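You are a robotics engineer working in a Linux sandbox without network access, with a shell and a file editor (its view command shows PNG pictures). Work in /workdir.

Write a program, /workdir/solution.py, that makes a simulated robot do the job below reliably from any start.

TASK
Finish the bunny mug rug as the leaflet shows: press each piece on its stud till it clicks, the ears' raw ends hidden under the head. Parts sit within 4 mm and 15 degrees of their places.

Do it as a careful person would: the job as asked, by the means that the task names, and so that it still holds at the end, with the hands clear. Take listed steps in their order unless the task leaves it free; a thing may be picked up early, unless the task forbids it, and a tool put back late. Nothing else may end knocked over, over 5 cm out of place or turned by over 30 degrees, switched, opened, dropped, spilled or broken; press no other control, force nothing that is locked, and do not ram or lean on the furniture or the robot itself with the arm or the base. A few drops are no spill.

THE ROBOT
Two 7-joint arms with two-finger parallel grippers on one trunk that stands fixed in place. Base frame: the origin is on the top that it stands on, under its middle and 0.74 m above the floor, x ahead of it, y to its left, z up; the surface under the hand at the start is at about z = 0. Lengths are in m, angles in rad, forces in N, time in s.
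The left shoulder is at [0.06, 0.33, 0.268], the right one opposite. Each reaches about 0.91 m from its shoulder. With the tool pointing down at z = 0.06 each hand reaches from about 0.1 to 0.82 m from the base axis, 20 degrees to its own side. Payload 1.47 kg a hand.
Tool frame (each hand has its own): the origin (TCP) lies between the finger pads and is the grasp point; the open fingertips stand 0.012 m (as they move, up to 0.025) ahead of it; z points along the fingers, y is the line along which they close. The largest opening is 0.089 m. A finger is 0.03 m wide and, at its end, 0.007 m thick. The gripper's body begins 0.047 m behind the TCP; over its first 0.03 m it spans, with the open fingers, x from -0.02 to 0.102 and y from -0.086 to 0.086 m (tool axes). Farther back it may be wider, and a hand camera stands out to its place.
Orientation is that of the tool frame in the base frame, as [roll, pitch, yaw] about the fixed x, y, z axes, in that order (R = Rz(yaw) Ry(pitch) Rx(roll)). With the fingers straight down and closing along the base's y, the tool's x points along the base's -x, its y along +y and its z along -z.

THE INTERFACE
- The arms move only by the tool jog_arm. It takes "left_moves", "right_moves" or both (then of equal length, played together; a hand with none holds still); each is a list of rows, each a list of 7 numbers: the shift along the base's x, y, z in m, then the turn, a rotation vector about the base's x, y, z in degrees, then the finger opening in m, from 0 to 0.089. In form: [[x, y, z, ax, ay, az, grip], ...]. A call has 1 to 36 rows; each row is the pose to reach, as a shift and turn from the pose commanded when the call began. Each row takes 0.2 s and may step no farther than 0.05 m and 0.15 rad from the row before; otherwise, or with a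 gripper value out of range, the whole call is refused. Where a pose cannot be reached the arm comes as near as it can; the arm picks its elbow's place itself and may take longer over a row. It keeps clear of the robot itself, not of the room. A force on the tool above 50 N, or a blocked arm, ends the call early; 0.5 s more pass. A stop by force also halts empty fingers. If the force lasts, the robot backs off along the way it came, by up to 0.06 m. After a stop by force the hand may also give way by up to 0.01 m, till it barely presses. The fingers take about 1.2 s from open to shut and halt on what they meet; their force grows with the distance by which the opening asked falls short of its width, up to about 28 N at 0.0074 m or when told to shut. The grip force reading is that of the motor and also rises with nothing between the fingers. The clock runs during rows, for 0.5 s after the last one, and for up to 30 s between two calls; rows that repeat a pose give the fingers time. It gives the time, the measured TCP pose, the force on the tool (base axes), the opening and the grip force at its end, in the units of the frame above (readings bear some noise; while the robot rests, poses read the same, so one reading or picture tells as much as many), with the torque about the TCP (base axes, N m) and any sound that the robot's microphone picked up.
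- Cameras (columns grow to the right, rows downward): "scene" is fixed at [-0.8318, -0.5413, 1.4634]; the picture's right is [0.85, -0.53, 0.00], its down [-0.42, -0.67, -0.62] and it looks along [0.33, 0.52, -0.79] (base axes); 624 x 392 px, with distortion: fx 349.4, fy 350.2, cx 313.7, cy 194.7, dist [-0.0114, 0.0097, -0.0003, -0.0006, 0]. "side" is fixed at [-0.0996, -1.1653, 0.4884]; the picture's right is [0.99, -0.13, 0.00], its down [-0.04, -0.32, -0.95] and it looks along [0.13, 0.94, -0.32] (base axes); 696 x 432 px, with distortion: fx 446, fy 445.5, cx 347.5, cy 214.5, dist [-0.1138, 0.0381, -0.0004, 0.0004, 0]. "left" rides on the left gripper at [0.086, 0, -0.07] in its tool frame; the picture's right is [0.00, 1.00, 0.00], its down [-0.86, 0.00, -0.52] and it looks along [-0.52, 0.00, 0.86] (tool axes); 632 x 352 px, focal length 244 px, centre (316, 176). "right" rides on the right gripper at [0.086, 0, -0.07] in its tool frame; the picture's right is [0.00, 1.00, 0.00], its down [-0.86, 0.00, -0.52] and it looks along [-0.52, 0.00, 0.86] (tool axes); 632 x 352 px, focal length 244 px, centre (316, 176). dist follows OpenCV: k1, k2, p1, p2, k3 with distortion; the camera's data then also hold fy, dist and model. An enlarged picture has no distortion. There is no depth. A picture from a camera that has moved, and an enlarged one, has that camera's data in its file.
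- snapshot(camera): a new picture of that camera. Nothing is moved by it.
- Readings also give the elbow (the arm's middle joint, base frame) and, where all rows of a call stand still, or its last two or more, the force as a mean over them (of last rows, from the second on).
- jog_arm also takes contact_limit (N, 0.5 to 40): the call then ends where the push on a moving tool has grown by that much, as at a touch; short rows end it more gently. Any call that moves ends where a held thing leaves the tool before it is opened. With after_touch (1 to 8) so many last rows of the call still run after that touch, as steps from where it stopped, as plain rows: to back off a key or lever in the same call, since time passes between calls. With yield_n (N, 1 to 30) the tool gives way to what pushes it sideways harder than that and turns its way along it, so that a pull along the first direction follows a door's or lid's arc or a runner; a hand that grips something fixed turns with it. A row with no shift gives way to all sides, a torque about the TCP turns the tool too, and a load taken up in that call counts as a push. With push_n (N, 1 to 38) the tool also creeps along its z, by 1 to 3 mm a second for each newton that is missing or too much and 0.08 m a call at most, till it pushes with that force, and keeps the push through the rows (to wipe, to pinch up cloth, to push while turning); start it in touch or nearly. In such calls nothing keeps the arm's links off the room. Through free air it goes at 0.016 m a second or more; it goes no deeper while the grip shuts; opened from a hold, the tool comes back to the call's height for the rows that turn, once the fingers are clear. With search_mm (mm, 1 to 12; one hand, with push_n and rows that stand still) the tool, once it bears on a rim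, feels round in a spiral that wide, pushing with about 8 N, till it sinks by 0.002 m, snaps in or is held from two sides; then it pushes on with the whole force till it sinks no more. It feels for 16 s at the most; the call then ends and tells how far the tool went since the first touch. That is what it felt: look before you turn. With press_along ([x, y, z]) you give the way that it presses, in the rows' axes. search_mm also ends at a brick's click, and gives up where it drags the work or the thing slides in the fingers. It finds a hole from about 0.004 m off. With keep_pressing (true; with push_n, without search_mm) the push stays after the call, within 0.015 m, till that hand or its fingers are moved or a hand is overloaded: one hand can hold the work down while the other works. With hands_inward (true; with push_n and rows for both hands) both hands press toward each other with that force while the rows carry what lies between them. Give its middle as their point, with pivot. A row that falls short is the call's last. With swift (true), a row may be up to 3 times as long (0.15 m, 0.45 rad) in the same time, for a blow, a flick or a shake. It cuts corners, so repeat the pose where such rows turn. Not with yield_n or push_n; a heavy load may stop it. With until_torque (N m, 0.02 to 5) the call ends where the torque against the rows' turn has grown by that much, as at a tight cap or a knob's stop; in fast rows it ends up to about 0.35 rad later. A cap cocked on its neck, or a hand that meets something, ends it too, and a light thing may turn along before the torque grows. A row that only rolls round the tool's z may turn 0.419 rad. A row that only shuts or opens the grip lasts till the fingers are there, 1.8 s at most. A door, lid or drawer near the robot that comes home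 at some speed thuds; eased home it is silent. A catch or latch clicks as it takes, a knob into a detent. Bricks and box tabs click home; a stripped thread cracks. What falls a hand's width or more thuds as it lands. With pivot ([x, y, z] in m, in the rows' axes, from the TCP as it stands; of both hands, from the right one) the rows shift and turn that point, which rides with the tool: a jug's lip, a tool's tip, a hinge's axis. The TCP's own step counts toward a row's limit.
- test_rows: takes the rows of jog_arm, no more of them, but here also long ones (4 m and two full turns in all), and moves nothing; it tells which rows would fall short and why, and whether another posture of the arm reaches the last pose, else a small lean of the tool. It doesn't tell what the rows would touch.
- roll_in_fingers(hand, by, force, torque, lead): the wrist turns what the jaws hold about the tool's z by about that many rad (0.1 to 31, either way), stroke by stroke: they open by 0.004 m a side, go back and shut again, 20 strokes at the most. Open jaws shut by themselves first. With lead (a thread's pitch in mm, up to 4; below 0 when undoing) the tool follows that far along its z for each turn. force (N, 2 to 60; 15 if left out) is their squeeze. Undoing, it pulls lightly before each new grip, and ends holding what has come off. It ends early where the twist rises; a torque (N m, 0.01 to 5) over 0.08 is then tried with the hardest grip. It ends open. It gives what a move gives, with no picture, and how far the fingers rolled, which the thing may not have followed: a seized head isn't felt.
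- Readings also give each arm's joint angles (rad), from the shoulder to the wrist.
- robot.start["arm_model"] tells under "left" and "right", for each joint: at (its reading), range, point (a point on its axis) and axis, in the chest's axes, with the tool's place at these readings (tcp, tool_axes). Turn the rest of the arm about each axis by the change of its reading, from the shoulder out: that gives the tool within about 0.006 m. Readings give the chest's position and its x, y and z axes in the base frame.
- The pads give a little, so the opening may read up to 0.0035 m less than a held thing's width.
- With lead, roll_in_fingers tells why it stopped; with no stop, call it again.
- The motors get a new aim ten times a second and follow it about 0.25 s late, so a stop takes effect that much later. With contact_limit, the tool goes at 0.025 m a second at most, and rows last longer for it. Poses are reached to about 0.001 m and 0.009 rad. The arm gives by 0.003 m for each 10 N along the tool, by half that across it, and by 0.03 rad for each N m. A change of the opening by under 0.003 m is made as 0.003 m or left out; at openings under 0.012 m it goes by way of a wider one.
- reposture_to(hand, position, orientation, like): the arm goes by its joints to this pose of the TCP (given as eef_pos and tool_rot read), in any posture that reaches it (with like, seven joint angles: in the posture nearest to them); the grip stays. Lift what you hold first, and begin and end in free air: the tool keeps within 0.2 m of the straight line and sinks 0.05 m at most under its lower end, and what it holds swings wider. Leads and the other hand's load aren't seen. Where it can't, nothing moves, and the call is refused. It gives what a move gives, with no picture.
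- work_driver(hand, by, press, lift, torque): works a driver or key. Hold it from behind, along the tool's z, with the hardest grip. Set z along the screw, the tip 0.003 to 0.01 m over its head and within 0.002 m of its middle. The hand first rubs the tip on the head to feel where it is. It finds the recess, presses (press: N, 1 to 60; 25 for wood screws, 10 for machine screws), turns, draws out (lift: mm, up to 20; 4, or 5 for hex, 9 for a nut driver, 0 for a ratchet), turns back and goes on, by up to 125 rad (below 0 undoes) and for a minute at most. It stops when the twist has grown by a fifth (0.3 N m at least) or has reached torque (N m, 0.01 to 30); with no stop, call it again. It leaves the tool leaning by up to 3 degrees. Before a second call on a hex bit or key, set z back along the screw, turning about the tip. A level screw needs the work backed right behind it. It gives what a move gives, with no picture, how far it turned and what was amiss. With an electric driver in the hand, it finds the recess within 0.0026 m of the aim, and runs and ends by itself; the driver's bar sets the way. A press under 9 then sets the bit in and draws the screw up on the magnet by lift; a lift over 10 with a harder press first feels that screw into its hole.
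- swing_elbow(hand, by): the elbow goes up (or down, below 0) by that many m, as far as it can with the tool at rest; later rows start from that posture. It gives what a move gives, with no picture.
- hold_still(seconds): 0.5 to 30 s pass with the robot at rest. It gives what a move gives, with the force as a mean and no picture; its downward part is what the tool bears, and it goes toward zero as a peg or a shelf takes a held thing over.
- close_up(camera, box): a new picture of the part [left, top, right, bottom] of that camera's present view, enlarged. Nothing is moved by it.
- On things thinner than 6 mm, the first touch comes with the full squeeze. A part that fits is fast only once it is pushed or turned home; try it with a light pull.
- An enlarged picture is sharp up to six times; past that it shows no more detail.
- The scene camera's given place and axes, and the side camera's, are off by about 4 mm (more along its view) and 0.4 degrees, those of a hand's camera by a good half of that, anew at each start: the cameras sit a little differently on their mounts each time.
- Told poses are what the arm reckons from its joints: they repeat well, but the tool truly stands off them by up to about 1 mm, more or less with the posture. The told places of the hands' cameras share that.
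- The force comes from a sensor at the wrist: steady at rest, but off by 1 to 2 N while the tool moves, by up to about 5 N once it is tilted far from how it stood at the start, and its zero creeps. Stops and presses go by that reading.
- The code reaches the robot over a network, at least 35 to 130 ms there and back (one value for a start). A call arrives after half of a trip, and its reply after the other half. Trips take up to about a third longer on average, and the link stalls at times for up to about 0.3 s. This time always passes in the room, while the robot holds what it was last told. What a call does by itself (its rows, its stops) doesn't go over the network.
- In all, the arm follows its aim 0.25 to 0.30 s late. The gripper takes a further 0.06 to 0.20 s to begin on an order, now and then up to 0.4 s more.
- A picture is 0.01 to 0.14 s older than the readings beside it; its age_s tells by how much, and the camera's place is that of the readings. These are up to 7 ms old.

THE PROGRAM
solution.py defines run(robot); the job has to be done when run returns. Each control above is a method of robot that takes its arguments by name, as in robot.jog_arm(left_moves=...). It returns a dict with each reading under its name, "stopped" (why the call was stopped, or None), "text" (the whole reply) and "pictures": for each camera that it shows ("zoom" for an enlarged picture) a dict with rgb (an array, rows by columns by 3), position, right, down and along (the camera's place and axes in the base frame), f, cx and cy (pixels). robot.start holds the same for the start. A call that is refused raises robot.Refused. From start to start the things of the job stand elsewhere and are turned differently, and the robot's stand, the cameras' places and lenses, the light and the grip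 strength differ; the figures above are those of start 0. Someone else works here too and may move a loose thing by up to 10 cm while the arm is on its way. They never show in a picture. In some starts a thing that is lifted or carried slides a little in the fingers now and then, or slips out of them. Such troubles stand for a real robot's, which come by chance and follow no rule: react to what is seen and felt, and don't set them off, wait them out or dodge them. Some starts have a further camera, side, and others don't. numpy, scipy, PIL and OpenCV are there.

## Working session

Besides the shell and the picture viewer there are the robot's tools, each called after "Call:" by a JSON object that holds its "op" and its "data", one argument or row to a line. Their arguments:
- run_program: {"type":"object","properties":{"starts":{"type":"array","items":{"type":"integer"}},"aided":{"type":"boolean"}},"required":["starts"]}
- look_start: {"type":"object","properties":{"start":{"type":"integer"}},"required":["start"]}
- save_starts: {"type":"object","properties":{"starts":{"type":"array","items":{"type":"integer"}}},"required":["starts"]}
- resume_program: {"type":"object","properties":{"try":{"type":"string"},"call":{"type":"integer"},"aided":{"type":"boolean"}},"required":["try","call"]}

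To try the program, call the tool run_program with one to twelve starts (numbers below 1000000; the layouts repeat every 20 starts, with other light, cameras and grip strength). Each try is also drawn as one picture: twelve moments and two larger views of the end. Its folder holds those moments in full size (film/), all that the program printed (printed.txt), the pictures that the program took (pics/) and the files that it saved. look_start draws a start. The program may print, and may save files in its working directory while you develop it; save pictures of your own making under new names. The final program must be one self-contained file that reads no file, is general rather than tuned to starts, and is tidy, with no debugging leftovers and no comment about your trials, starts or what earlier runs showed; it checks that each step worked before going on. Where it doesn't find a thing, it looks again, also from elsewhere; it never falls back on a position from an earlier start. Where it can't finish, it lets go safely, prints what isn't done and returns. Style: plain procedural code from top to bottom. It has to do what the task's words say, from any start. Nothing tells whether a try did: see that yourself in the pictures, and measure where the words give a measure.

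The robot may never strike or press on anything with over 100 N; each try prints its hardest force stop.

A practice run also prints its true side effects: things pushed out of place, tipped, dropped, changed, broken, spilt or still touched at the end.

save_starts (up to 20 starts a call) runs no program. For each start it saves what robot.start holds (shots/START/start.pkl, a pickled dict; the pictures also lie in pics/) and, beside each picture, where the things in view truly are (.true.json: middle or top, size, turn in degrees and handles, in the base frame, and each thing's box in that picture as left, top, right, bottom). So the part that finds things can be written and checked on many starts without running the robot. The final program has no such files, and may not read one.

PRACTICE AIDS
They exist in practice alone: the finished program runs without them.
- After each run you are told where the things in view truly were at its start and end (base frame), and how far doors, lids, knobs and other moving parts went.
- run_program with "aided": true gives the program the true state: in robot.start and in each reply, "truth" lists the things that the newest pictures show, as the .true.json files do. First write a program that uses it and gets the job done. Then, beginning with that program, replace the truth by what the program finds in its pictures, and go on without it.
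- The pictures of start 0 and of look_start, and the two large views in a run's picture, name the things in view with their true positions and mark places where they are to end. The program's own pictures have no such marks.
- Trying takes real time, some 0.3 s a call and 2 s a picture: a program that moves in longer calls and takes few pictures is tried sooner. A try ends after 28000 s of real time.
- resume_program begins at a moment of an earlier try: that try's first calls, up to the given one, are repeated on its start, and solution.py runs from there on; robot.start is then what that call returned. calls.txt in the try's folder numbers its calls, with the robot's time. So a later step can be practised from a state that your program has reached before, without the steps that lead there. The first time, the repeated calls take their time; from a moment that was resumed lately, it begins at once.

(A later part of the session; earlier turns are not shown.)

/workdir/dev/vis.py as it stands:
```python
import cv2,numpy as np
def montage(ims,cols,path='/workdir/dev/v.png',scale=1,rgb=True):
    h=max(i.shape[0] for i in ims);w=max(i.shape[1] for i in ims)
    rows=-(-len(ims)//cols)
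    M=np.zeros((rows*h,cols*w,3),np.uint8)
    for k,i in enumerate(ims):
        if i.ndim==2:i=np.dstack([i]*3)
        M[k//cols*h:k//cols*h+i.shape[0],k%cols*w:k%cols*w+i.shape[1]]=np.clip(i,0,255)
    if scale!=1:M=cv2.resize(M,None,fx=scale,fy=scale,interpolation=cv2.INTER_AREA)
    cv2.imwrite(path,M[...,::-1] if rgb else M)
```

```bash
cd /workdir && cat src/work.py
```

```text
# ---------------------------------------------------------------- handling the pieces

def keep_in_hand(job, hand, piece, pose):
    here, axes = tool(job, hand)
    turn = axes.T @ Rotation.from_euler("ZYX", pose[3:6]).as_matrix()
    job["hold"] = dict(piece=piece, offset=(pose[:3] - here) @ axes, turn=turn, stretch=pose[6:])


def carried(job, hand):
    """The pose of the piece in the fingers."""
    (here, axes), hold = tool(job, hand), job["hold"]
    angles = Rotation.from_matrix(axes @ hold["turn"]).as_euler("ZYX")
    return np.concatenate([here + axes @ hold["offset"], angles, hold["stretch"]])


def released(job, hand):
    """The piece has left the fingers, and is taken to lie under them."""
    if job["hold"]:
        job["hold"]["piece"]["pose"] = lying_at(job, *carried(job, hand)[[0, 1, 3]])
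    job["hold"] = None


def holding(job, hand):
    reading = job["reading"]
    return bool(job["hold"]) and reading[hand + "_width"] > 0.006 and reading[hand + "_gripper_force"] > 1.5


def push_on(job, hand):
    """The upward force on the tool."""
    return job["reading"][hand + "_wrist_force"][2]


def socket_of(kind, pose):
    return placed(pose, np.array([SHAPES[kind]["socket"], 0, 0]))


def lower(job, hand, position, axes, step, limit):
    """Goes down till the tool touches something or is there."""
    for _ in range(3):
        before = tool(job, hand)[0][2]
        if move(job, hand, (position, axes), step=step, contact_limit=limit) or before - tool(job, hand)[0][2] < 0.001:
            break


def let_go(job, hand, opening):
    released(job, hand)
    set_grip(job, hand, opening)
    here, axes = tool(job, hand)
    move(job, hand, (here + [0, 0, 0.015], axes), step=0.005)


def approach(job, step, piece):
    """Hovers over a piece and looks at it, till the grasp that suits it best is the one at hand."""
    kind, seen_from, settled = piece["kind"], None, False
    for attempt in range(6):
        grasp = choose_grasp(job, step, piece)
        if grasp is None:
            job["mistaken"].append((kind, piece["pose"]))
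            return None
        hand, guess = grasp["hand"], piece["pose"]
        way = shift_to(job, hand, grasp["hover"], grasp["axes"])
        at_hand = settled and np.linalg.norm(way[:3]) < 0.02 and np.linalg.norm(way[3:]) < 20
        if hand == seen_from and (at_hand or attempt > 2):
            return grasp
        call_up(job, hand)
        if hand not in job["mount"] and not calibrate(job, hand):
            return None
        job["grip"][hand] = min(grasp["opening"] + 0.012, WIDEST)
        if not travel(job, hand, grasp["hover"], grasp["axes"], HOVER):
            job["failed"].append(grasp)
            continue
        view = covered(look_at(job, hand, kind, guess), twins(job, kind))
        pose = locate(view, kind, guess, (0.003 if guess[2] > MAT_TOP else 0.0003, 0.08, 0.08, 0, 0))
        if pose is None:
            job["mistaken"] += [(kind, guess)] * (piece["found"] is guess)
            return None
        piece["pose"], seen_from = lying_at(job, *pose[[0, 1, 3]]), hand
        settled = abs(piece["pose"][2] - guess[2]) < 0.004
    return None


def pick(job, piece, grasp):
    """Takes a piece up; tells whether it is in the fingers, and nothing hangs from it."""
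    hand, position, axes, pose = grasp["hand"], grasp["position"], grasp["axes"], grasp["pose"]
    opening = job["grip"][hand] = min(grasp["opening"], WIDEST)
    move(job, hand, (at_height(position, grasp["hover"][2]), axes), (position + [0, 0, 0.035], axes))
    idle = push_on(job, hand)
    lower(job, hand, position, axes, 0.004, 4)
    short = shift_to(job, hand, position, axes)[:3]
    if np.hypot(*short[:2]) < 0.003 and -short[2] < (0.002 if grasp["fits"] else 0.01):
        set_grip(job, hand, grasp["width"] - SQUEEZE)
        squash = min((job["reading"][hand + "_width"] + 0.0005) / grasp["width"] - 1, 0)
        across = Rotation.from_euler("z", -pose[3]).apply(axes[:, 1])[:2]
        keep_in_hand(job, hand, piece, np.append(pose[:6], squash * across ** 2 * ("soft" in SHAPES[piece["kind"]])))
        if not holding(job, hand):
            job["mistaken"].append((piece["kind"], pose))
            job["known"] = False
    if holding(job, hand):
        if grasp["fits"]:
            see_held(job, hand, piece)
        move(job, hand, (position + [0, 0, 0.015], axes), step=0.005)
        move(job, hand, (at_height(position, max(position[2] + 0.025, CARRY)), axes))
        if holding(job, hand) and (grasp["fits"] or idle - push_on(job, hand) < TOO_HEAVY):
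            return True
        if job["hold"]:
            lower(job, hand, position, axes, 0.004, 4)
    job["failed"].append(grasp)
    let_go(job, hand, opening)
    return False


def see_held(job, hand, piece):
    """Looks at how the piece sits in the fingers; tells whether it has stayed where it last was."""
    kind, before = piece["kind"], carried(job, hand)
    give = 0.03 * ("soft" in SHAPES[kind])
    pose = confirm(look_at(job, hand, kind, before), kind, before, (0.0003, 0.02, 0.01, give, give))
    if pose is not None:
        keep_in_hand(job, hand, piece, pose)
    return pose is not None and abs((pose[:3] - before[:3]) @ tool(job, hand)[1][:, 0]) < 0.0018


def see_seat(job, hand, step, pose):
    """Looks past a step's piece, which has this pose, at what bears its stud; gives the pose that it is to have, or None."""
    kind, guess = step["on"], base_of(job, step)
    view = covered(look_at(job, hand, kind, guess), lying_on(job, kind) + [(step["kind"], pose)])
    tilt = 0.001 / span_of(kind)
    base = confirm(view, kind, guess, (0.001, tilt, tilt, 0, 0))
    if base is None:
        job["known"] = False
        return None
    if kind == "rug":
        job["rug"] = flat_pose(*base[:4])
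    return seat_on(base, step)


def over_seat(job, hand, kind, target, dip=0.0):
    """The tool pose that brings the held piece to that pose, socket on stud, with its socket's end tipped down by dip."""
    here, now = tool(job, hand)
    pose = carried(job, hand)
    yaw = yaw_and_lean(now)[0] + wrap(target[3] - pose[3])
    axes = upright(yaw, -dip * np.cos(yaw - target[3]))
    return socket_of(kind, target) - axes @ now.T @ (socket_of(kind, pose) - here), axes


def put_down(job, step, piece, hand, tip=0.0):
    """Lays the held piece on a free spot of the mat, tipped over by that angle."""
    lean = yaw_and_lean(tool(job, hand)[1])[1]
    position, axes = free_spot(job, step, piece, hand, tip)
    above = position + [0, 0, 0.03 + 0.03 * tip], upright(yaw_and_lean(axes)[0], lean)
    travel(job, hand, *above, CARRY)
    if tip:
        move(job, hand, (above[0], axes), (position + [0, 0, 0.02], axes))
    if job["hold"]:
        lower(job, hand, position, axes, 0.003, 3)
    let_go(job, hand, job["reading"][hand + "_width"] + 0.014)
    if tip:
        move(job, hand, (above[0], axes), above)


def set_on_stud(job, step, piece, grasp):
    """Carries the piece over its stud, lines it up by sight and lets it down; tells whether it got that far."""
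    hand, kind = grasp["hand"], step["kind"]
    position, axes = over_seat(job, hand, kind, seat(job, step))
    if not travel(job, hand, at_height(position, CARRY), axes, CARRY):
        job["failed"].append(grasp)
        return False
    for height, dip in ((0.013, 0.0), (0.008, step["dip"])):
        target = see_seat(job, hand, step, carried(job, hand)) if holding(job, hand) else None
        if target is None or not see_held(job, hand, piece):
            return False
        position, axes = over_seat(job, hand, kind, target, dip)
        level = at_height(position, tool(job, hand)[0][2])
        if not move(job, hand, (level, axes), (position + [0, 0, height], axes), step=0.01):
            return False
    floor = target[2] + step["floor"] + tip_reach(job["reading"][hand + "_width"])
    lower(job, hand, at_height(position, max(position[2] - 0.002, floor)), axes, 0.002, 3)
    if tool(job, hand)[0][2] > max(position[2] + 0.0045, floor + 0.002):
        job["upset"].add(kind)
        return False
    let_go(job, hand, grasp["width"] + 0.004)
    piece["pose"] = target
    return True


def press(job, hand, position, axes):
    """Pushes down step by step, keeping to the spot, till a click or a firm push; then eases off the way that it came."""
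    clicks, pushed, idle = job["clicks"], np.zeros(6), push_on(job, hand)
    while job["clicks"] == clicks and push_on(job, hand) - idle < FIRM_PUSH and pushed[2] > -0.03:
        shift = shift_to(job, hand, at_height(position, tool(job, hand)[0][2] - 0.0025), axes)
        pushed += shift
        if jog(job, hand, [shift / 2, shift, shift]):
            break
    jog(job, hand, [-pushed * share for share in (0.25, 0.5, 0.75, 1.0)] + [[0, 0, rise, 0, 0, 0] - pushed for rise in (0.003, 0.01, 0.02)])


def press_home(job, step, piece, hand):
    """Checks that the piece sits on its stud, the right way round, and presses it with the fingertips; tells whether it clicked."""
    kind, clicks, axes = step["kind"], job["clicks"], upright(yaw_and_lean(tool(job, hand)[1])[0])
    job["grip"][hand] = min(job["grip"][hand] + 0.02, WIDEST)
    move(job, hand, (piece["pose"][:3] + [0, 0, 0.075], axes))
    target = see_seat(job, hand, step, piece["pose"])
    pose = confirm(look_at(job, hand, kind, piece["pose"]), kind, piece["pose"] + 0.001 * np.eye(8)[2], (0.0005, 0.03, 0.03, 0, 0))
    if target is None or pose is None:
        return False
    piece["pose"] = lying_at(job, *pose[[0, 1, 3]])
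    twist = abs(wrap(pose[3] - target[3]))
    if np.hypot(*(socket_of(kind, pose) - socket_of(kind, target))[:2]) > 0.0025 or twist > (0.05 if kind == "ear" else 0.12):
        return False
    spot = placed(target, np.array([SHAPES[kind]["socket"] + step["press"], 0, 0]))
    position = at_height(spot, top_of(kind, target) + tip_reach(step["spread"]))
    set_grip(job, hand, step["spread"])
    move(job, hand, (at_height(position, tool(job, hand)[0][2]), axes), (position + [0, 0, 0.009], axes))
    lower(job, hand, position - [0, 0, 0.002], axes, 0.002, 3)
    if job["clicks"] == clicks:
        press(job, hand, position, axes)
    return job["clicks"] > clicks


def try_step(job, step):
    """One go at a step: fits its piece, moves it to where it can be taken better, or rights it."""
    kind, place = step["kind"], seat(job, step)
    pieces = [piece for piece in job["loose"] if piece["kind"] == kind]
    piece = min(pieces, key=lambda piece: np.hypot(*(piece["pose"] - place)[:2]))
    grasp, tip = approach(job, step, piece), 0.0
    if grasp is None:
        job["known"] = False
        return
    hand = grasp["hand"]
    if grasp["fits"] and kind in job["upset"] and "gloss" in SHAPES[kind]:
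        dome = dome_direction(job, hand, piece)
        if dome[2] < 1:
            grasp, tip = tipping_grasp(job, hand, piece, dome), 1.3 if dome[2] else 1.1
            travel(job, hand, grasp["hover"], grasp["axes"], HOVER)
    if not pick(job, piece, grasp):
        return
    clicks = job["clicks"]
    if grasp["fits"] and set_on_stud(job, step, piece, grasp):
        if job["clicks"] > clicks or press_home(job, step, piece, hand):
            job["loose"] = [other for other in job["loose"] if other is not piece]
            job["done"].append(step)
        else:
            job["upset"].add(kind)
    elif job["hold"]:
        put_down(job, step, piece, hand, tip)


def do_step(job, step):
    """Tries a step till its piece has clicked, looking the table over whenever something isn't where it was."""
    for _ in range(TRIES):
        if not job["known"]:
            survey(job)
        if job["known"]:
            try_step(job, step)
        if step in job["done"]:
            return True
    return False


def inspect(job):
    """Looks at the finished work from above; gives the names of the pieces that aren't seen in their places."""
    hand, amiss = job["hand"], []
    axes = upright(SIDE[hand] * np.pi / 2, 0.35)
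    job["grip"][hand] = WIDEST
    travel(job, hand, seat(job, STEPS[2])[:3] + [0, 0, 0.17] - axes @ CAMERA_AT, axes)
    view = covered(look_at(job, hand, "rug", job["rug"]), lying_on(job, "rug"))
    rug = confirm(view, "rug", job["rug"], (0.001, 0, 0, 0, 0))
    if rug is None:
        return ["rug"]
    job["rug"] = rug
    for step in STEPS:
        kind, target = step["kind"], seat(job, step)
        higher = [(other, pose) for other, pose in assembly(job) if pose[2] > target[2] + 0.005]
        pose = confirm(covered(look_at(job, hand, kind, target), higher), kind, target, (0.0005, 0.02, 0.02, 0, 0))
        if pose is None or np.linalg.norm((pose - target)[:3]) > 0.004 or abs(wrap(pose[3] - target[3])) > np.radians(15):
            amiss.append(step["name"])
    return amiss


def clear_off(job):
    """Sets down whatever is still in the fingers and takes the hand away from the work."""
    hand = job["hand"]
    if job["hold"]:
        here, axes = tool(job, hand)
        lower(job, hand, at_height(here, tip_reach(0)), axes, 0.004, 3)
        let_go(job, hand, job["grip"][hand] + 2 * SQUEEZE)
    park(job, hand)


def run(robot):
    job = dict(robot=robot, reading=robot.start, hand="left", grip=dict.fromkeys(SIDE, WIDEST), hold=None, clicks=0,
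               foot={hand: np.array(robot.start["arm_model"][hand]["point"][0][:2]) for hand in SIDE}, mount={},
               leaflet=0.5, known=False, surveys=0, loose=[], done=[], failed=[], mistaken=[], upset=set())
    try:
        if all(do_step(job, step) for step in STEPS):
            amiss = inspect(job)
            print("Every piece has clicked;", "not seen in place: " + ", ".join(amiss) if amiss else "all are in place.")
    except robot.Refused as refusal:
        print("The robot refused a call:", refusal)
    with suppress(robot.Refused):
        clear_off(job)
    if len(job["done"]) < len(STEPS):
        print("Not done:", ", ".join(step["name"] for step in STEPS if step not in job["done"]))
```

```bash
cd /workdir && cat dev/tail.py dev/droptail.py dev/tiptail.py dev/ed.py dev/load.py; cat odd lg; ls runs | tail -30
```

```text
import pickle as _pk, traceback as _tb
np.set_printoptions(suppress=True,linewidth=220,precision=1)
_L=[];_S=dict(n=0,job=None,pics=[])
def _log(*a): _L.append(f"{_S['n']:3d} "+' '.join(str(x) for x in a))
def _p(p): return 'None' if p is None else np.concatenate([p[:3]*1000,np.degrees(p[3:6]),p[6:]*100])
def _true(kind,near):
    T=[t for t in (_S['job']['reading'].get('truth') or []) if t['name'].endswith(kind)]
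    if not T: return ''
    t=min(T,key=lambda t:np.hypot(*(np.array(t['centre'][:2])-near[:2])))
    return f"T({t['centre'][0]*1000:.0f},{t['centre'][1]*1000:.0f},z{t['foot_top_z'][0]*1000:.0f},y{np.degrees(wrap(np.radians(t['yaw']+90))):.0f},t{t['tilt']})"
def _wrap(name,after,before=None):
    f=globals()[name]
    def g(*a,**k):
        if before: before(*a,**k)
        r=f(*a,**k); after(r,*a,**k); return r
    globals()[name]=g
def _st(job,h): r=job['reading']; return f"F{np.array(r[h+'_wrist_force'])} w{r[h+'_width']*1000:.1f} g{r[h+'_gripper_force']}"
_wrap('candidates',lambda r,*a,**k:_S.update(c=r[0][0]))
_S['ms']=[0]
_wrap('fit',lambda r,*a,**k:(_S['ms'].append(r[1]),_S.update(m=int(100*max(_S['ms'][-3:])))))
def _lk(r,job,hand,*a,**k):
    P=job['reading']['pictures']; _S['pics'].append(dict(n=_S['n'],hand=hand,tool=tool(job,hand),w=job['reading'][hand+'_width'],mount=job['mount'].get(hand,np.zeros(6)),truth=job['reading'].get('truth')))
_wrap('look',_lk)
def _lc(r,view,kind,guess,doubt):
    _S['pics'][-1].update(kind=kind,guess=_S.get('g') if _S.get('g') is not None else guess,doubt=doubt,found=r,coarse=_S.get('g') is not None)
    g=_S['pics'][-1]['guess']
    _log('  locate' if _S.get('g') is not None else '  seat' if doubt[0]==0.001 and r is not None and _S['m']>45 else '  see',kind,'None' if r is None else _p(r-g)[:6],'@',_p(g)[:4].round().astype(int),f"s{_S['c']:.2f} m" if _S.get('g') is not None else 'm',_S['m'],_true(kind,g))
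_wrap('confirm',_lc)
def _ld(r,view,kind,guess,doubt):
    if 'kind' not in _S['pics'][-1]:
        _S['pics'][-1].update(kind=kind,guess=guess,doubt=doubt,found=None,coarse=True); _log('  locate',kind,'LOW',f"s{_S['c']:.2f}",_p(guess)[:4],_true(kind,guess))
    _S['g']=None
_wrap('locate',_ld,lambda view,kind,guess,doubt:_S.update(g=guess))
def _cl(r,job,control,**k):
    h=[l for l in r['text'].splitlines() if 'heard' in l]
    if control=='reposture_to' or (h and control!='jog_arm'): _log('   !',control,h,job['reading'][k.get('hand','left')+'_joint angles'])
_wrap('call',_cl)

_wrap('survey',lambda r,job:_log('SURVEY',job['known'],'rug',_p(job['rug'])[:4] if 'rug' in job else '','mat',job['mat'].min(0)*1000,job['mat'].max(0)*1000,' '.join(f"{p['kind']}({p['pose'][0]*1000:.0f},{p['pose'][1]*1000:.0f})" for p in job['loose'])))
_wrap('calibrate',lambda r,job,hand:_log('cal',hand,r,_p(job['rug'])[:4],job['mount'].get(hand,np.zeros(6))*1000,int(100*_S['ms'][-1])))
_wrap('travel',lambda r,job,hand,p,A,*a:r or _log('TRAVEL FAILED',hand,p*1000,np.degrees(yaw_and_lean(A)),shift_to(job,hand,p,A)*[1000,1000,1000,1,1,1],job['reading'][hand+'_joint angles']))
def _ap(r,job,step,piece):
    if r is None: return _log(' approach None')
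    y,l=yaw_and_lean(r['axes']); d,_,w=posture(job,r['hand'],r['position'],y)
    _log(' grasp',r['hand'],'fits' if r['fits'] else 'SHIFT',f"r{d:.3f} wrist{np.degrees(w):.0f} lean{l:.2f} W{r['width']*1000:.1f}")
_wrap('approach',_ap)
_wrap('pick',lambda r,job,piece,g:_log(' pick',r,_st(job,g['hand'])))
_wrap('lower',lambda r,job,hand,p,A,*a:_log('  lower left',-shift_to(job,hand,p,A)[:3]*1000,_st(job,hand)))
_wrap('put_down',lambda r,job,step,piece,hand,tip:_log(' put down',_p(piece['pose'])[:4],'tip',tip))
_wrap('dome_direction',lambda r,job,hand,piece:_log(' dome',np.round(r*10),_p(piece['pose'])[:2],_true(piece['kind'],piece['pose'])))
_wrap('press_home',lambda r,*a:_log(' press_home',r))
_wrap('press',lambda r,job,hand,*a:_log('  press',_S['f']),lambda *a:_S.update(f=[]))
_wrap('try_step',lambda r,job,step:(_log(' ->',step in job['done'],'t',job['reading'].get('time_s')),_save()),lambda job,step:_log('STEP',step['name']))
def _jog(r,job,hand,shifts,**k):
    _S.setdefault('f',[]).append(round(job['reading'][hand+'_wrist_force'][2]))
    h=[l for l in job['reading']['text'].splitlines() if 'heard' in l]
    if h or (r and 'contact_limit' not in k): _log('   !',r,h)
_wrap('jog',_jog)
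_wrap('call_up',lambda *a:0,lambda job,hand:_S.update(job=job))
class _Count:
    def __init__(s,r): s.r=r
    def __getattr__(s,n):
        a=getattr(s.r,n)
        if n in('start','Refused'): return a
        def g(*x,**k): _S['n']+=1; return a(*x,**k)
        return g
def _save():
    open('log.txt','w').write('\n'.join(_L)+'\n'); _pk.dump(_S['pics'],open('looks.pkl','wb'))
_run=run
def run(robot):
    try: _run(_Count(robot))
    except Exception: _log(_tb.format_exc()); print(_tb.format_exc()[-200:])
    _save(); print('calls',_S['n'],'surveys',_S['job']['surveys'],'steps',sum(' STEP' in l for l in _L))


# ---- drop test: lets go of each piece in mid-carry
_rng=np.random.default_rng()
_D=dict(armed=False,count={},max=2)
_sos=set_on_stud
def set_on_stud(job,step,piece,grasp):
    if _D['count'].get(step['name'],0)>=_D['max']: return _sos(job,step,piece,grasp)
    _D['count'][step['name']]=_D['count'].get(step['name'],0)+1
    hand=grasp['hand']; position,axes=over_seat(job,hand,step['kind'],seat(job,step))
    here,now=tool(job,hand)
    enter,leave=(np.array([np.clip(p[0],0.30,job['leaflet']-0.11),p[1],CARRY]) for p in(here,position))
    poses=path(job,hand,((enter,now),(leave,axes),(at_height(position,CARRY),axes)),0.035)[:33]
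    k=int(_rng.integers(0,len(poses)))
    poses=(poses+poses[-1:]*3)[:k+3]
    g=job['grip'][hand]
    rows=[[*map(float,shift_to(job,hand,*p)),g if i<k else min(g+0.03,WIDEST)] for i,p in enumerate(poses)]
    call(job,'jog_arm',**{hand+'_moves':rows})
    p=carried(job,hand)
    jog(job,hand,np.zeros((5,6)))
    job['upset'].add(step['kind']); released(job,hand)
    call(job,'snapshot',camera='scene')
    _log('DROP',step['kind'],_p(p)[:4].round(),'rug',_p(job['rug'])[:2].round(),_true(step['kind'],p))
    _S['pics'].append(dict(n=_S['n'],hand=hand,tool=tool(job,hand),w=0,mount=np.zeros(6),truth=job['reading'].get('truth')))
    return False
_ds=do_step
def do_step(job,step):
    if step['on']=='head' and STEPS[2] not in job['done']: return True
    if not _ds(job,step): _log('GAVE UP',step['name']); print('gave up',step['name'])
    return True
def inspect(job): return []
TRIES=12


# ---- tip test: topples each button before it is fitted
_T=dict(count={},name=None)
_dd=dome_direction
def dome_direction(job,hand,piece):
    n=_T['count'][_T['name']]=_T['count'].get(_T['name'],0)+1
    r=_dd(job,hand,piece)
    if n==1: _log('FORCE TIP'); return np.array([0,0,-1.])
    if n==2 and _T['name']!='left eye' and r[2]==0: _log('FORCE DOWN'); return -r
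    return r
_ds=do_step
def do_step(job,step):
    _T['name']=step['name']; job['upset']|={'eye','nose'}
    if step['kind'] not in('head','nose','eye'): return True
    if not _ds(job,step): _log('GAVE UP',step['name']); print('gave up',step['name'])
    return True
def inspect(job): return []
TRIES=10
def sub(f,a,b):
    p=f if '/' in f else f'src/{f}.py'
    s=open(p).read(); assert s.count(a)==1,(f,a,s.count(a)); open(p,'w').write(s.replace(a,b))
def func(f,name,text):
    import re
    p=f'src/{f}.py'; s=open(p).read(); a=s.index(f'def {name}(')
    m=re.search(r'\n\n\n(?=\S)|\Z',s[a:]); open(p,'w').write(s[:a]+text.strip('\n')+('\n' if m.group()=='' else '')+s[a+m.start():])
import sys,pickle,glob,json,time; sys.path.insert(0,'/workdir/dev')
from vis import *
for f in ('head0','motion','shapes','vision','find','plan','work'): exec(open(f'/workdir/src/{f}.py').read())
np.set_printoptions(suppress=True,linewidth=200,precision=2)
def overlay(pic,view,shape,pose,k=2,reach=0.8,crop=True):
    im=cv2.resize(pic['rgb'],None,fx=k,fy=k,interpolation=cv2.INTER_CUBIC).copy()
    P=project(view,placed(pose,edges(shape,pose,view['eye'])[0]))
    t=trace(view,shape,pose,reach)
    for p in P: cv2.circle(im,tuple(int(round(x*16)) for x in np.clip((p+.5)*k-.5,-1e4,1e4)),12,(255,255,0),-1,cv2.LINE_AA,4)
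    for p,m in zip(t['pixels'],misses(view,t,pose)):
        if abs(m)>0.3: cv2.circle(im,tuple(int(round(x*16)) for x in (p+.5)*k-.5),16,(255,0,0),-1,cv2.LINE_AA,4)
    if crop:
        a=np.maximum(P.min(0)*k-15,0).astype(int); b=(P.max(0)*k+15).astype(int); im=im[a[1]:b[1],a[0]:b[0]]
    return im
def tpose(t):
    n=t['name'].split()[-1]
    return np.array([*t['centre'][:2],t['foot_top_z'][0],np.radians(t['yaw']+90),0,0,0,0])

def withmask(pic,here,A,w,mount=np.zeros(6)):
    v=remounted(prepared(pic),mount); v['hidden']=finger_mask(v,here,A,w); return v
def toolof(pic):
    ax=np.array([pic['right'],pic['down'],pic['along']]).T; A=ax@CAMERA_AXES.T
    return np.array(pic['position'])-A@CAMERA_AT,A
from PIL import Image
def looks(run):
    run=f'/workdir/runs/{run}'
    L=pickle.load(open(run+'/looks.pkl','rb')); F=[f for f in sorted(glob.glob(run+'/pics/*.png'),key=lambda f:int(f.split('/')[-1].split('_')[0])) if '/000_' not in f]
    for l,f in zip(L,F):
        p=json.load(open(f[:-4]+'.json')); p['rgb']=np.array(Image.open(f).convert('RGB')); l['pic']=p; l['file']=f
    return {l['n']:l for l in L if 'pic' in l}
def viewof(l,mount=None): return withmask(l['pic'],*l['tool'],l['w'],l['mount'] if mount is None else mount)
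#!/usr/bin/env python3
# prints only what is unusual in a run's log
import sys,re
for run in sys.argv[1:]:
    print('==',run); step=''
    L=[re.sub(r'\s+',' ',l).strip().replace('[ ','[').replace(' ]',']') for l in open(f'/workdir/runs/{run}/log.txt')]
    prev=''
    for l in L:
        w=l.split()
        if len(w)<2 or not w[0].isdigit(): print(l[:150]); continue
        k=w[1]; show=False
        if k=='STEP': step=' '.join(w[2:]); continue
        if k=='SURVEY': show=int(w[0])>45; l=' '.join(w[:3])+' '+l.split(']')[-1]
        elif k in('locate','see','seat'):
            m=re.search(r'\bm (\d+)',l); d=re.search(r'\[([^\]]*)\]',l)
            show='None' in l or 'LOW' in l or (m and int(m.group(1))<50) or (k=='see' and max(abs(float(x)) for x in d.group(1).split()[:2])>1.75)
        elif k=='grasp': show='SHIFT' in l
        elif k=='lower': z=float(re.search(r'\[([^\]]*)\]',l).group(1).split()[2]); show=z>5.5
        elif k in('pick','press_home'): show='False' in l
        elif k=='cal': show='False' in l or int(w[-1])<60
        elif k=='press': f=eval(l[l.index('['):]); show=max(f)>27
        elif k=='!': show=not re.search(r"! None \['heard: snap'\]$",l) and not (prev=='lower' and step=='head' or step=='head' and 'left the tool' in l and "w30" in last)
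        elif k=='put': show=True
        elif k!='->': show=True
        if k=='lower': last=l
        if show: print(f'[{step}]',l[:150].replace('; the commanded pose is now the measured one',''))
        prev=k
#!/bin/bash
# lg RUN [from] [to]
grep -v "  seat " runs/$1/log.txt | sed 's/  */ /g; s/ 0\. 0\. \]/]/; s/\[ /[/g; s/ \]/]/g' | cut -c1-${W:-170} | awk -v a=${2:-0} -v b=${3:-99999} '($1+0>=a && $1+0<=b) || $1+0==0'
022_start5
023_start6
023_start7
023_start8
023_start9
024_start10
024_start11
024_start12
024_start13
024_start14
024_start15
025_start0
025_start16
025_start17
025_start18
026_start0
026_start13
026_start16
026_start17
026_start18
026_start19
027_start1
027_start13
027_start18
028_start12
028_start15
029_start14
029_start2
029_start5
029_start9
```

```bash
cd /workdir && ./lg 029_start2 960 1200 | head -70; echo ......; ./lg 029_start9 870 1050 | head -50
```

```text
960 SURVEY True rug [389.4 -77.2 3. -0.6] mat [198.5 -460.] [566. 300.5] bow(176,22) carrot(301,-297) eye(356,-396) eye(-82,-17) paw(523,173) paw(268,-416)
960 STEP left eye
964 locate eye [-0.3 0.6 0. 0. -0. -0.3] @ [356 -396 3 0] s0.81 m 69 T(356,-394,z3,y-21,t0)
964 grasp right fits r0.310 wrist12 lean-0.00 W13.4
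965 see eye [0. -0. -0. 0. 0. 0.] @ [356 -396 3 0] m 67 T(356,-394,z3,y-21,t0)
969 dome [0. 0. 10.] [355.6 -395.9] T(356,-394,z3,y-21,t0)
971 lower left [-0.3 0.3 -0.7] F[2.1 0.6 1.2] w23.1 g0.1
973 see eye [0.4 -0.8 -0. 0. 0. -0.] @ [356 -396 3 -90] m 58 T(356,-396,z3,y-21,t0)
975 pick True F[2.1 0.6 1.1] w14.0 g24.0
980 see eye [-1.2 -0.5 -0. 0. -0. 0.] @ [371 3 48 -1] m 82 T(370,4,z48,y68,t0)
983 see eye [0.3 -0.7 -0. 0.] @ [369 5 43 1] m 80 T(370,6,z44,y70,t0)
986 lower left [0.4 -0. 2.9] F[2. 0.8 2.1] w14.0 g24.3
991 see eye [0.1 -0.6 -0. 0. 0. -0.] @ [369 5 31 0] m 81 T(370,7,z32,y69,t0)
995 lower left [0.6 -0. 1.8] F[2.1 0.5 2.3] w0.0 g21.8
997 ! None ['heard: snap']
998 press [6, 10, 1]
998 press_home True
998 -> True t 1820.1
998 STEP right eye
998 approach None
998 -> False t 1820.1
1031 SURVEY True rug [389.3 -75.9 3. -1.] mat [198.5 -458.5] [566. 300.5] bow(176,22) carrot(301,-296) eye(315,-167) paw(522,174) paw(269,-416)
1031 STEP right eye
1035 locate eye [4.5 -26.7 -0.5 0. 0.1 0.1] @ [315 -167 9 0] s0.41 m 51 T(314,-126,z10,y-99,t0)
1039 locate eye [1.2 -1.3 0.2 0. 0.1 -0.2] @ [320 -194 9 0] s0.51 m 42 T(370,7,z31,y69,t0)
1039 grasp left SHIFT r0.587 wrist4 lean-0.00 W13.5
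1041 lower left [0.6 0.4 0.8] F[0. -0.8 0.2] w23.4 g0.1
1044 pick False F[-0.1 -0.4 -0.1] w23.4 g0.0
1044 -> False t 1906.9
1075 SURVEY True rug [390.7 -73.4 3. -0.2] mat [198.5 -460.] [566. 300.5] bow(176,22) carrot(301,-294) eye(313,-167) paw(269,-417) paw(522,175)
1075 STEP right eye
1078 locate eye [6.9 -24.7 1.3 0. -0.5 0.] @ [313 -167 9 0] s0.47 m 45 T(314,-126,z10,y-99,t0)
1081 locate eye [-0.9 -0.8 0.8 0. -0.2 0.] @ [319 -191 9 0] s0.47 m 47 T(370,7,z31,y69,t0)
1081 grasp right SHIFT r0.293 wrist17 lean-0.00 W13.5
1083 lower left [-0.2 0. -0.4] F[1.8 0.8 1.7] w24.1 g0.1
1086 pick False F[1.8 0.8 1.2] w24.1 g0.0
1086 -> False t 1992.9
1119 SURVEY True rug [389.3 -75.3 3. -1.1] mat [198.5 -458.5] [566. 300.5] bow(176,22) carrot(301,-295) eye(313,-167) paw(524,176) paw(270,-417)
1119 STEP right eye
1123 locate eye [-7.4 14.8 0.1 0. 0.6 0.1] @ [313 -167 9 0] s0.42 m 35 T(314,-126,z10,y-99,t0)
1123 grasp left SHIFT r0.541 wrist-12 lean-0.00 W13.5
1125 lower left [0.5 -0.7 0.2] F[-0.2 -0.6 0.1] w24.1 g0.1
1128 pick False F[0. -0.8 0.2] w24.1 g0.1
1128 -> False t 2073.6
1150 ! reposture_to [] [-0.344, -0.644, 0.258, 2.381, 0.157, 1.391, -0.168]
1162 SURVEY True rug [389.1 -76.5 3. -0.6] mat [198.5 -460.] [566. 300.5] bow(176,22) carrot(301,-296) eye(313,-170) paw(525,176) paw(268,-416)
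1162 STEP right eye
1166 locate eye [6.8 -21.8 1.5 0. -0.4 0.1] @ [313 -170 9 0] s0.47 m 42 T(314,-126,z10,y-99,t0)
1170 locate eye [0. -3.4 1.2 0. -0.7 -0.7] @ [319 -192 9 0] s0.48 m 38 T(370,7,z31,y69,t0)
1170 grasp right SHIFT r0.292 wrist-13 lean-0.00 W13.5
1172 lower left [-0. 0.6 -0.7] F[1.3 0.9 1.4] w22.7 g0.0
1175 pick False F[1.4 0.7 1.5] w23.1 g0.1
1175 -> False t 2167.3
......
872 lower left [1. -0.3 1.1] F[-0.1 -0.4 4.] w14.0 g25.1
874 put down [259.5 -325.3 3. -0.5] tip 0.0
874 -> False t 1543.6
874 STEP right eye
877 locate eye [0.9 -0.1 0. 0. -0.9 -0.8] @ [260 -325 3 -1] s0.84 m 69 T(259,-325,z3,y-96,t0)
877 grasp right fits r0.201 wrist-94 lean-0.00 W13.4
878 see eye [-0.1 0.1 0. 0.] @ [260 -325 3 -1] m 66 T(259,-325,z3,y-96,t0)
882 dome [0. 0. 10.] [260.4 -325.4] T(259,-325,z3,y-96,t0)
884 lower left [0.8 0.1 0.] F[0. 0. 0.9] w22.7 g0.1
886 see eye [1.6 -0.4 -0. 0. -0. -0.] @ [260 -325 3 179] m 58 T(261,-325,z3,y-96,t0)
888 pick True F[0.1 0.5 0.9] w14.0 g24.6
891 DROP eye [358. -113. 47. -51.] rug [392. -77.] T(353,-142,z10,y9,t0)
891 -> False t 1570.6
891 STEP right eye
895 locate eye [-25.2 -8.3 1.7 0. 0.1 0.3] @ [358 -114 9 -51] s0.49 m 43 T(353,-142,z10,y9,t0)
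899 locate eye [-1.1 0.2 0.2 0. -0.1 0.1] @ [333 -122 9 -51] s0.49 m 36 T(353,-142,z10,y9,t0)
899 grasp right SHIFT r0.343 wrist2 lean-0.00 W13.4
901 lower left [-0. 0.2 0.2] F[-0.4 0.1 1.] w23.2 g0.0
904 pick False F[-0.2 0.1 0.3] w23.2 g0.0
904 -> False t 1587.8
938 SURVEY True rug [392.5 -75.4 3. -0.1] mat [198.5 -458.5] [566. 300.5] bow(541,-43) carrot(275,-444) eye(355,-142) paw(212,-165) paw(520,250)
938 STEP right eye
942 locate eye [-22.3 13.8 0.8 0. -0.3 -0.4] @ [355 -142 9 0] s0.49 m 36 T(353,-142,z10,y9,t0)
945 locate eye [-22.8 8.5 -0.6 0. -0.1 0.2] @ [332 -128 9 0] s0.48 m 41 T(353,-142,z10,y9,t0)
949 locate eye [23.3 -7.4 0.9 0. 0. -0.4] @ [310 -119 9 0] s0.50 m 37 T(353,-142,z10,y9,t0)
949 grasp left SHIFT r0.532 wrist-16 lean-0.00 W13.5
952 lower left [0.2 -0.6 7.4] F[0.7 0.2 0.3] w23.2 g0.4
955 pick False F[0. 0.4 -0.7] w23.5 g0.1
955 -> False t 1679.3
986 SURVEY True rug [392.5 -73.7 3. 0.] mat [198.5 -460.] [566. 300.5] bow(539,-43) carrot(275,-444) eye(355,-142) paw(212,-166) paw(521,250)
986 STEP right eye
990 locate eye [-21.8 18.2 0.6 0. -0.1 0.3] @ [355 -142 9 0] s0.47 m 37 T(353,-142,z10,y8,t0)
994 locate eye [-0.1 1. 2.7 0. 1. 1.1] @ [333 -124 9 0] s0.48 m 41 T(353,-142,z10,y8,t0)
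994 grasp right SHIFT r0.342 wrist38 lean-0.00 W13.5
997 lower left [0.4 0.2 7.3] F[-0.4 -0.8 1.6] w22.7 g0.0
1000 pick False F[-0.1 -0.1 0.5] w23.2 g0.1
1000 -> False t 1763.0
1033 SURVEY True rug [392.5 -75. 3. 0.1] mat [198.5 -460.] [566. 300.5] bow(540,-44) carrot(276,-445) eye(355,-142) paw(212,-166) paw(521,249)
1033 STEP right eye
1037 locate eye [-23.1 13.7 1.1 0. -0.3 -0.2] @ [355 -142 9 0] s0.44 m 40 T(353,-143,z10,y8,t0)
1041 locate eye [1.1 2.1 -0.6 0. 0.6 -0.2] @ [332 -128 9 0] s0.50 m 39 T(353,-143,z10,y8,t0)
1041 grasp left SHIFT r0.532 wrist-1 lean-0.00 W13.5
1043 lower left [0.7 0.3 0.3] F[-0.1 0.4 -0.6] w23.5 g0.0
1046 pick False F[0.1 0.3 -0.5] w23.5 g0.0
1046 -> False t 1847.8
```

```bash
cd /workdir && cat dev/show.py dev/t31.py dev/t34.py dev/vis.py
```

```text
exec(open('/workdir/dev/replay.py').read().split("if __name__")[0])
ims=[]
for spec in sys.argv[1:]:
    run,ns=spec.split(':'); L=looks(run)
    for n in map(int,ns.split(',')):
        l=L[n]
        if 'kind' not in l: ims.append(l['pic']['rgb']); continue
        r,c,f,v=relocate(l)
        ims.append(overlay(l['pic'],v,SHAPES[l['kind']],f[0],k=1,crop=False))
        print(run,n,l['kind'],r is not None,c[0],f[1],(f[0]-l['guess'])[:3]*1000,np.degrees(wrap(f[0]-l['guess']))[3:6])
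montage(ims,2)
exec(open('/workdir/dev/replay.py').read().split("if __name__")[0])
ims=[]
for spec in sys.argv[1:]:
    run,ns=spec.split(':'); L=looks(run)
    for n in map(int,ns.split(',')): ims.append(L[n]['pic']['rgb'])
montage(ims,3)
exec(open('/workdir/dev/replay.py').read().split("if __name__")[0])
import os
from collections import defaultdict
R=defaultdict(list); ims=defaultdict(list)
for run in sorted(os.listdir('/workdir/runs')):
  if run[:3] not in('022','023','024','025'): continue
  for n,l in looks(run).items():
    if l.get('kind') not in('eye','nose') or not l.get('coarse') or l['found'] is None: continue
    p=l['found']; t=truthof(l,p)
    if t is None or np.hypot(*(p[:2]-t['centre'][:2]))>0.006: continue
    st='up' if t['tilt']<10 else 'down' if t['tilt']>170 else 'side' if abs(t['tilt']-90)<10 else 'odd'
    v=viewof(l); r=np.ptp(SHAPES[l['kind']]['outline'])/2
    g=np.mgrid[-1:1:21j,-1:1:21j].reshape(2,-1).T; g=g[np.hypot(*g.T)<=1]*(r-1.6)
    T=sample(v['tones'],project(v,placed(p,np.pad(g,((0,0),(0,1)),constant_values=10.2)))[None])[0]
    b=T[:,2]*10/3
    R[l['kind'],st].append((b.std(),b.max()-np.median(b)))
    c=project(v,p[:3]+[0,0,.005]).astype(int); 
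    if len(ims[l['kind'],st])<16 and 70<c[1]<282: ims[l['kind'],st].append(l['pic']['rgb'][c[1]-70:c[1]+70,c[0]-59:c[0]+59])
for k,v in sorted(R.items()): print(k,len(v),np.percentile(v,[0,10,50,100],axis=0).T.round(3).tolist())
rows=[np.hstack(v+[np.zeros((140,118,3),np.uint8)]*(16-len(v))) for k,v in sorted(ims.items())]
Image.fromarray(np.vstack(rows)).save('/workdir/dev/v.png')
import cv2,numpy as np
def montage(ims,cols,path='/workdir/dev/v.png',scale=1,rgb=True):
    h=max(i.shape[0] for i in ims);w=max(i.shape[1] for i in ims)
    rows=-(-len(ims)//cols)
    M=np.zeros((rows*h,cols*w,3),np.uint8)
    for k,i in enumerate(ims):
        if i.ndim==2:i=np.dstack([i]*3)
        M[k//cols*h:k//cols*h+i.shape[0],k%cols*w:k%cols*w+i.shape[1]]=np.clip(i,0,255)
    if scale!=1:M=cv2.resize(M,None,fx=scale,fy=scale,interpolation=cv2.INTER_AREA)
    cv2.imwrite(path,M[...,::-1] if rgb else M)
```

```bash
cd /workdir && cat dev/replay.py; python3 dev/t31.py 029_start2:1035,1039,1123 029_start9:895,942,990
```

```text
exec(open('/workdir/dev/load.py').read())
_S={'c':[0]}
_c,_f=candidates,fit
def candidates(*a,**k): r=_c(*a,**k); _S['c']=r[0]; return r
def fit(*a,**k): 
    r=_f(*a,**k)
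    if _S.get('f') is None or r[1]>_S['f'][1]: _S['f']=r
    return r
def relocate(l,doubt=None,guess=None,coarse=None):
    v=viewof(l); _S['f']=None
    if coarse is None: coarse=l.get('coarse',l['doubt'][1]>0.06 or l['doubt'][2]==0.02)
    r=(locate if coarse else confirm)(v,l['kind'],l['guess'] if guess is None else guess,l['doubt'] if doubt is None else doubt)
    return r,_S['c'],_S['f'],v
def truthof(l,p):
    T=[t for t in l['truth'] or [] if t['name'].endswith(l['kind'])]
    return min(T,key=lambda t:np.hypot(*(np.array(t['centre'][:2])-p[:2]))) if T else None
if __name__=='__main__':
  for run in sys.argv[1].split(','):
    for n,l in looks(run).items():
        if l.get('kind') in sys.argv[2].split(','):
            r,c,f,v=relocate(l); t=truthof(l,f[0]); g=tpose(t) if t else f[0]
            print(run[-7:],n,l['kind'],'ok  ' if r is not None else 'NONE',f"z{l['guess'][2]*1000:.0f} s{c[0]:.2f}",'moved',np.round((f[0]-l['guess'])[:3]*1000,1),'vsT',np.round((f[0]-g)[:3]*1000,1),np.round(np.degrees([wrap(f[0][3]-g[3]),*f[0][4:6]]),0),int(f[1]*100),'t',t and t['tilt'])
```

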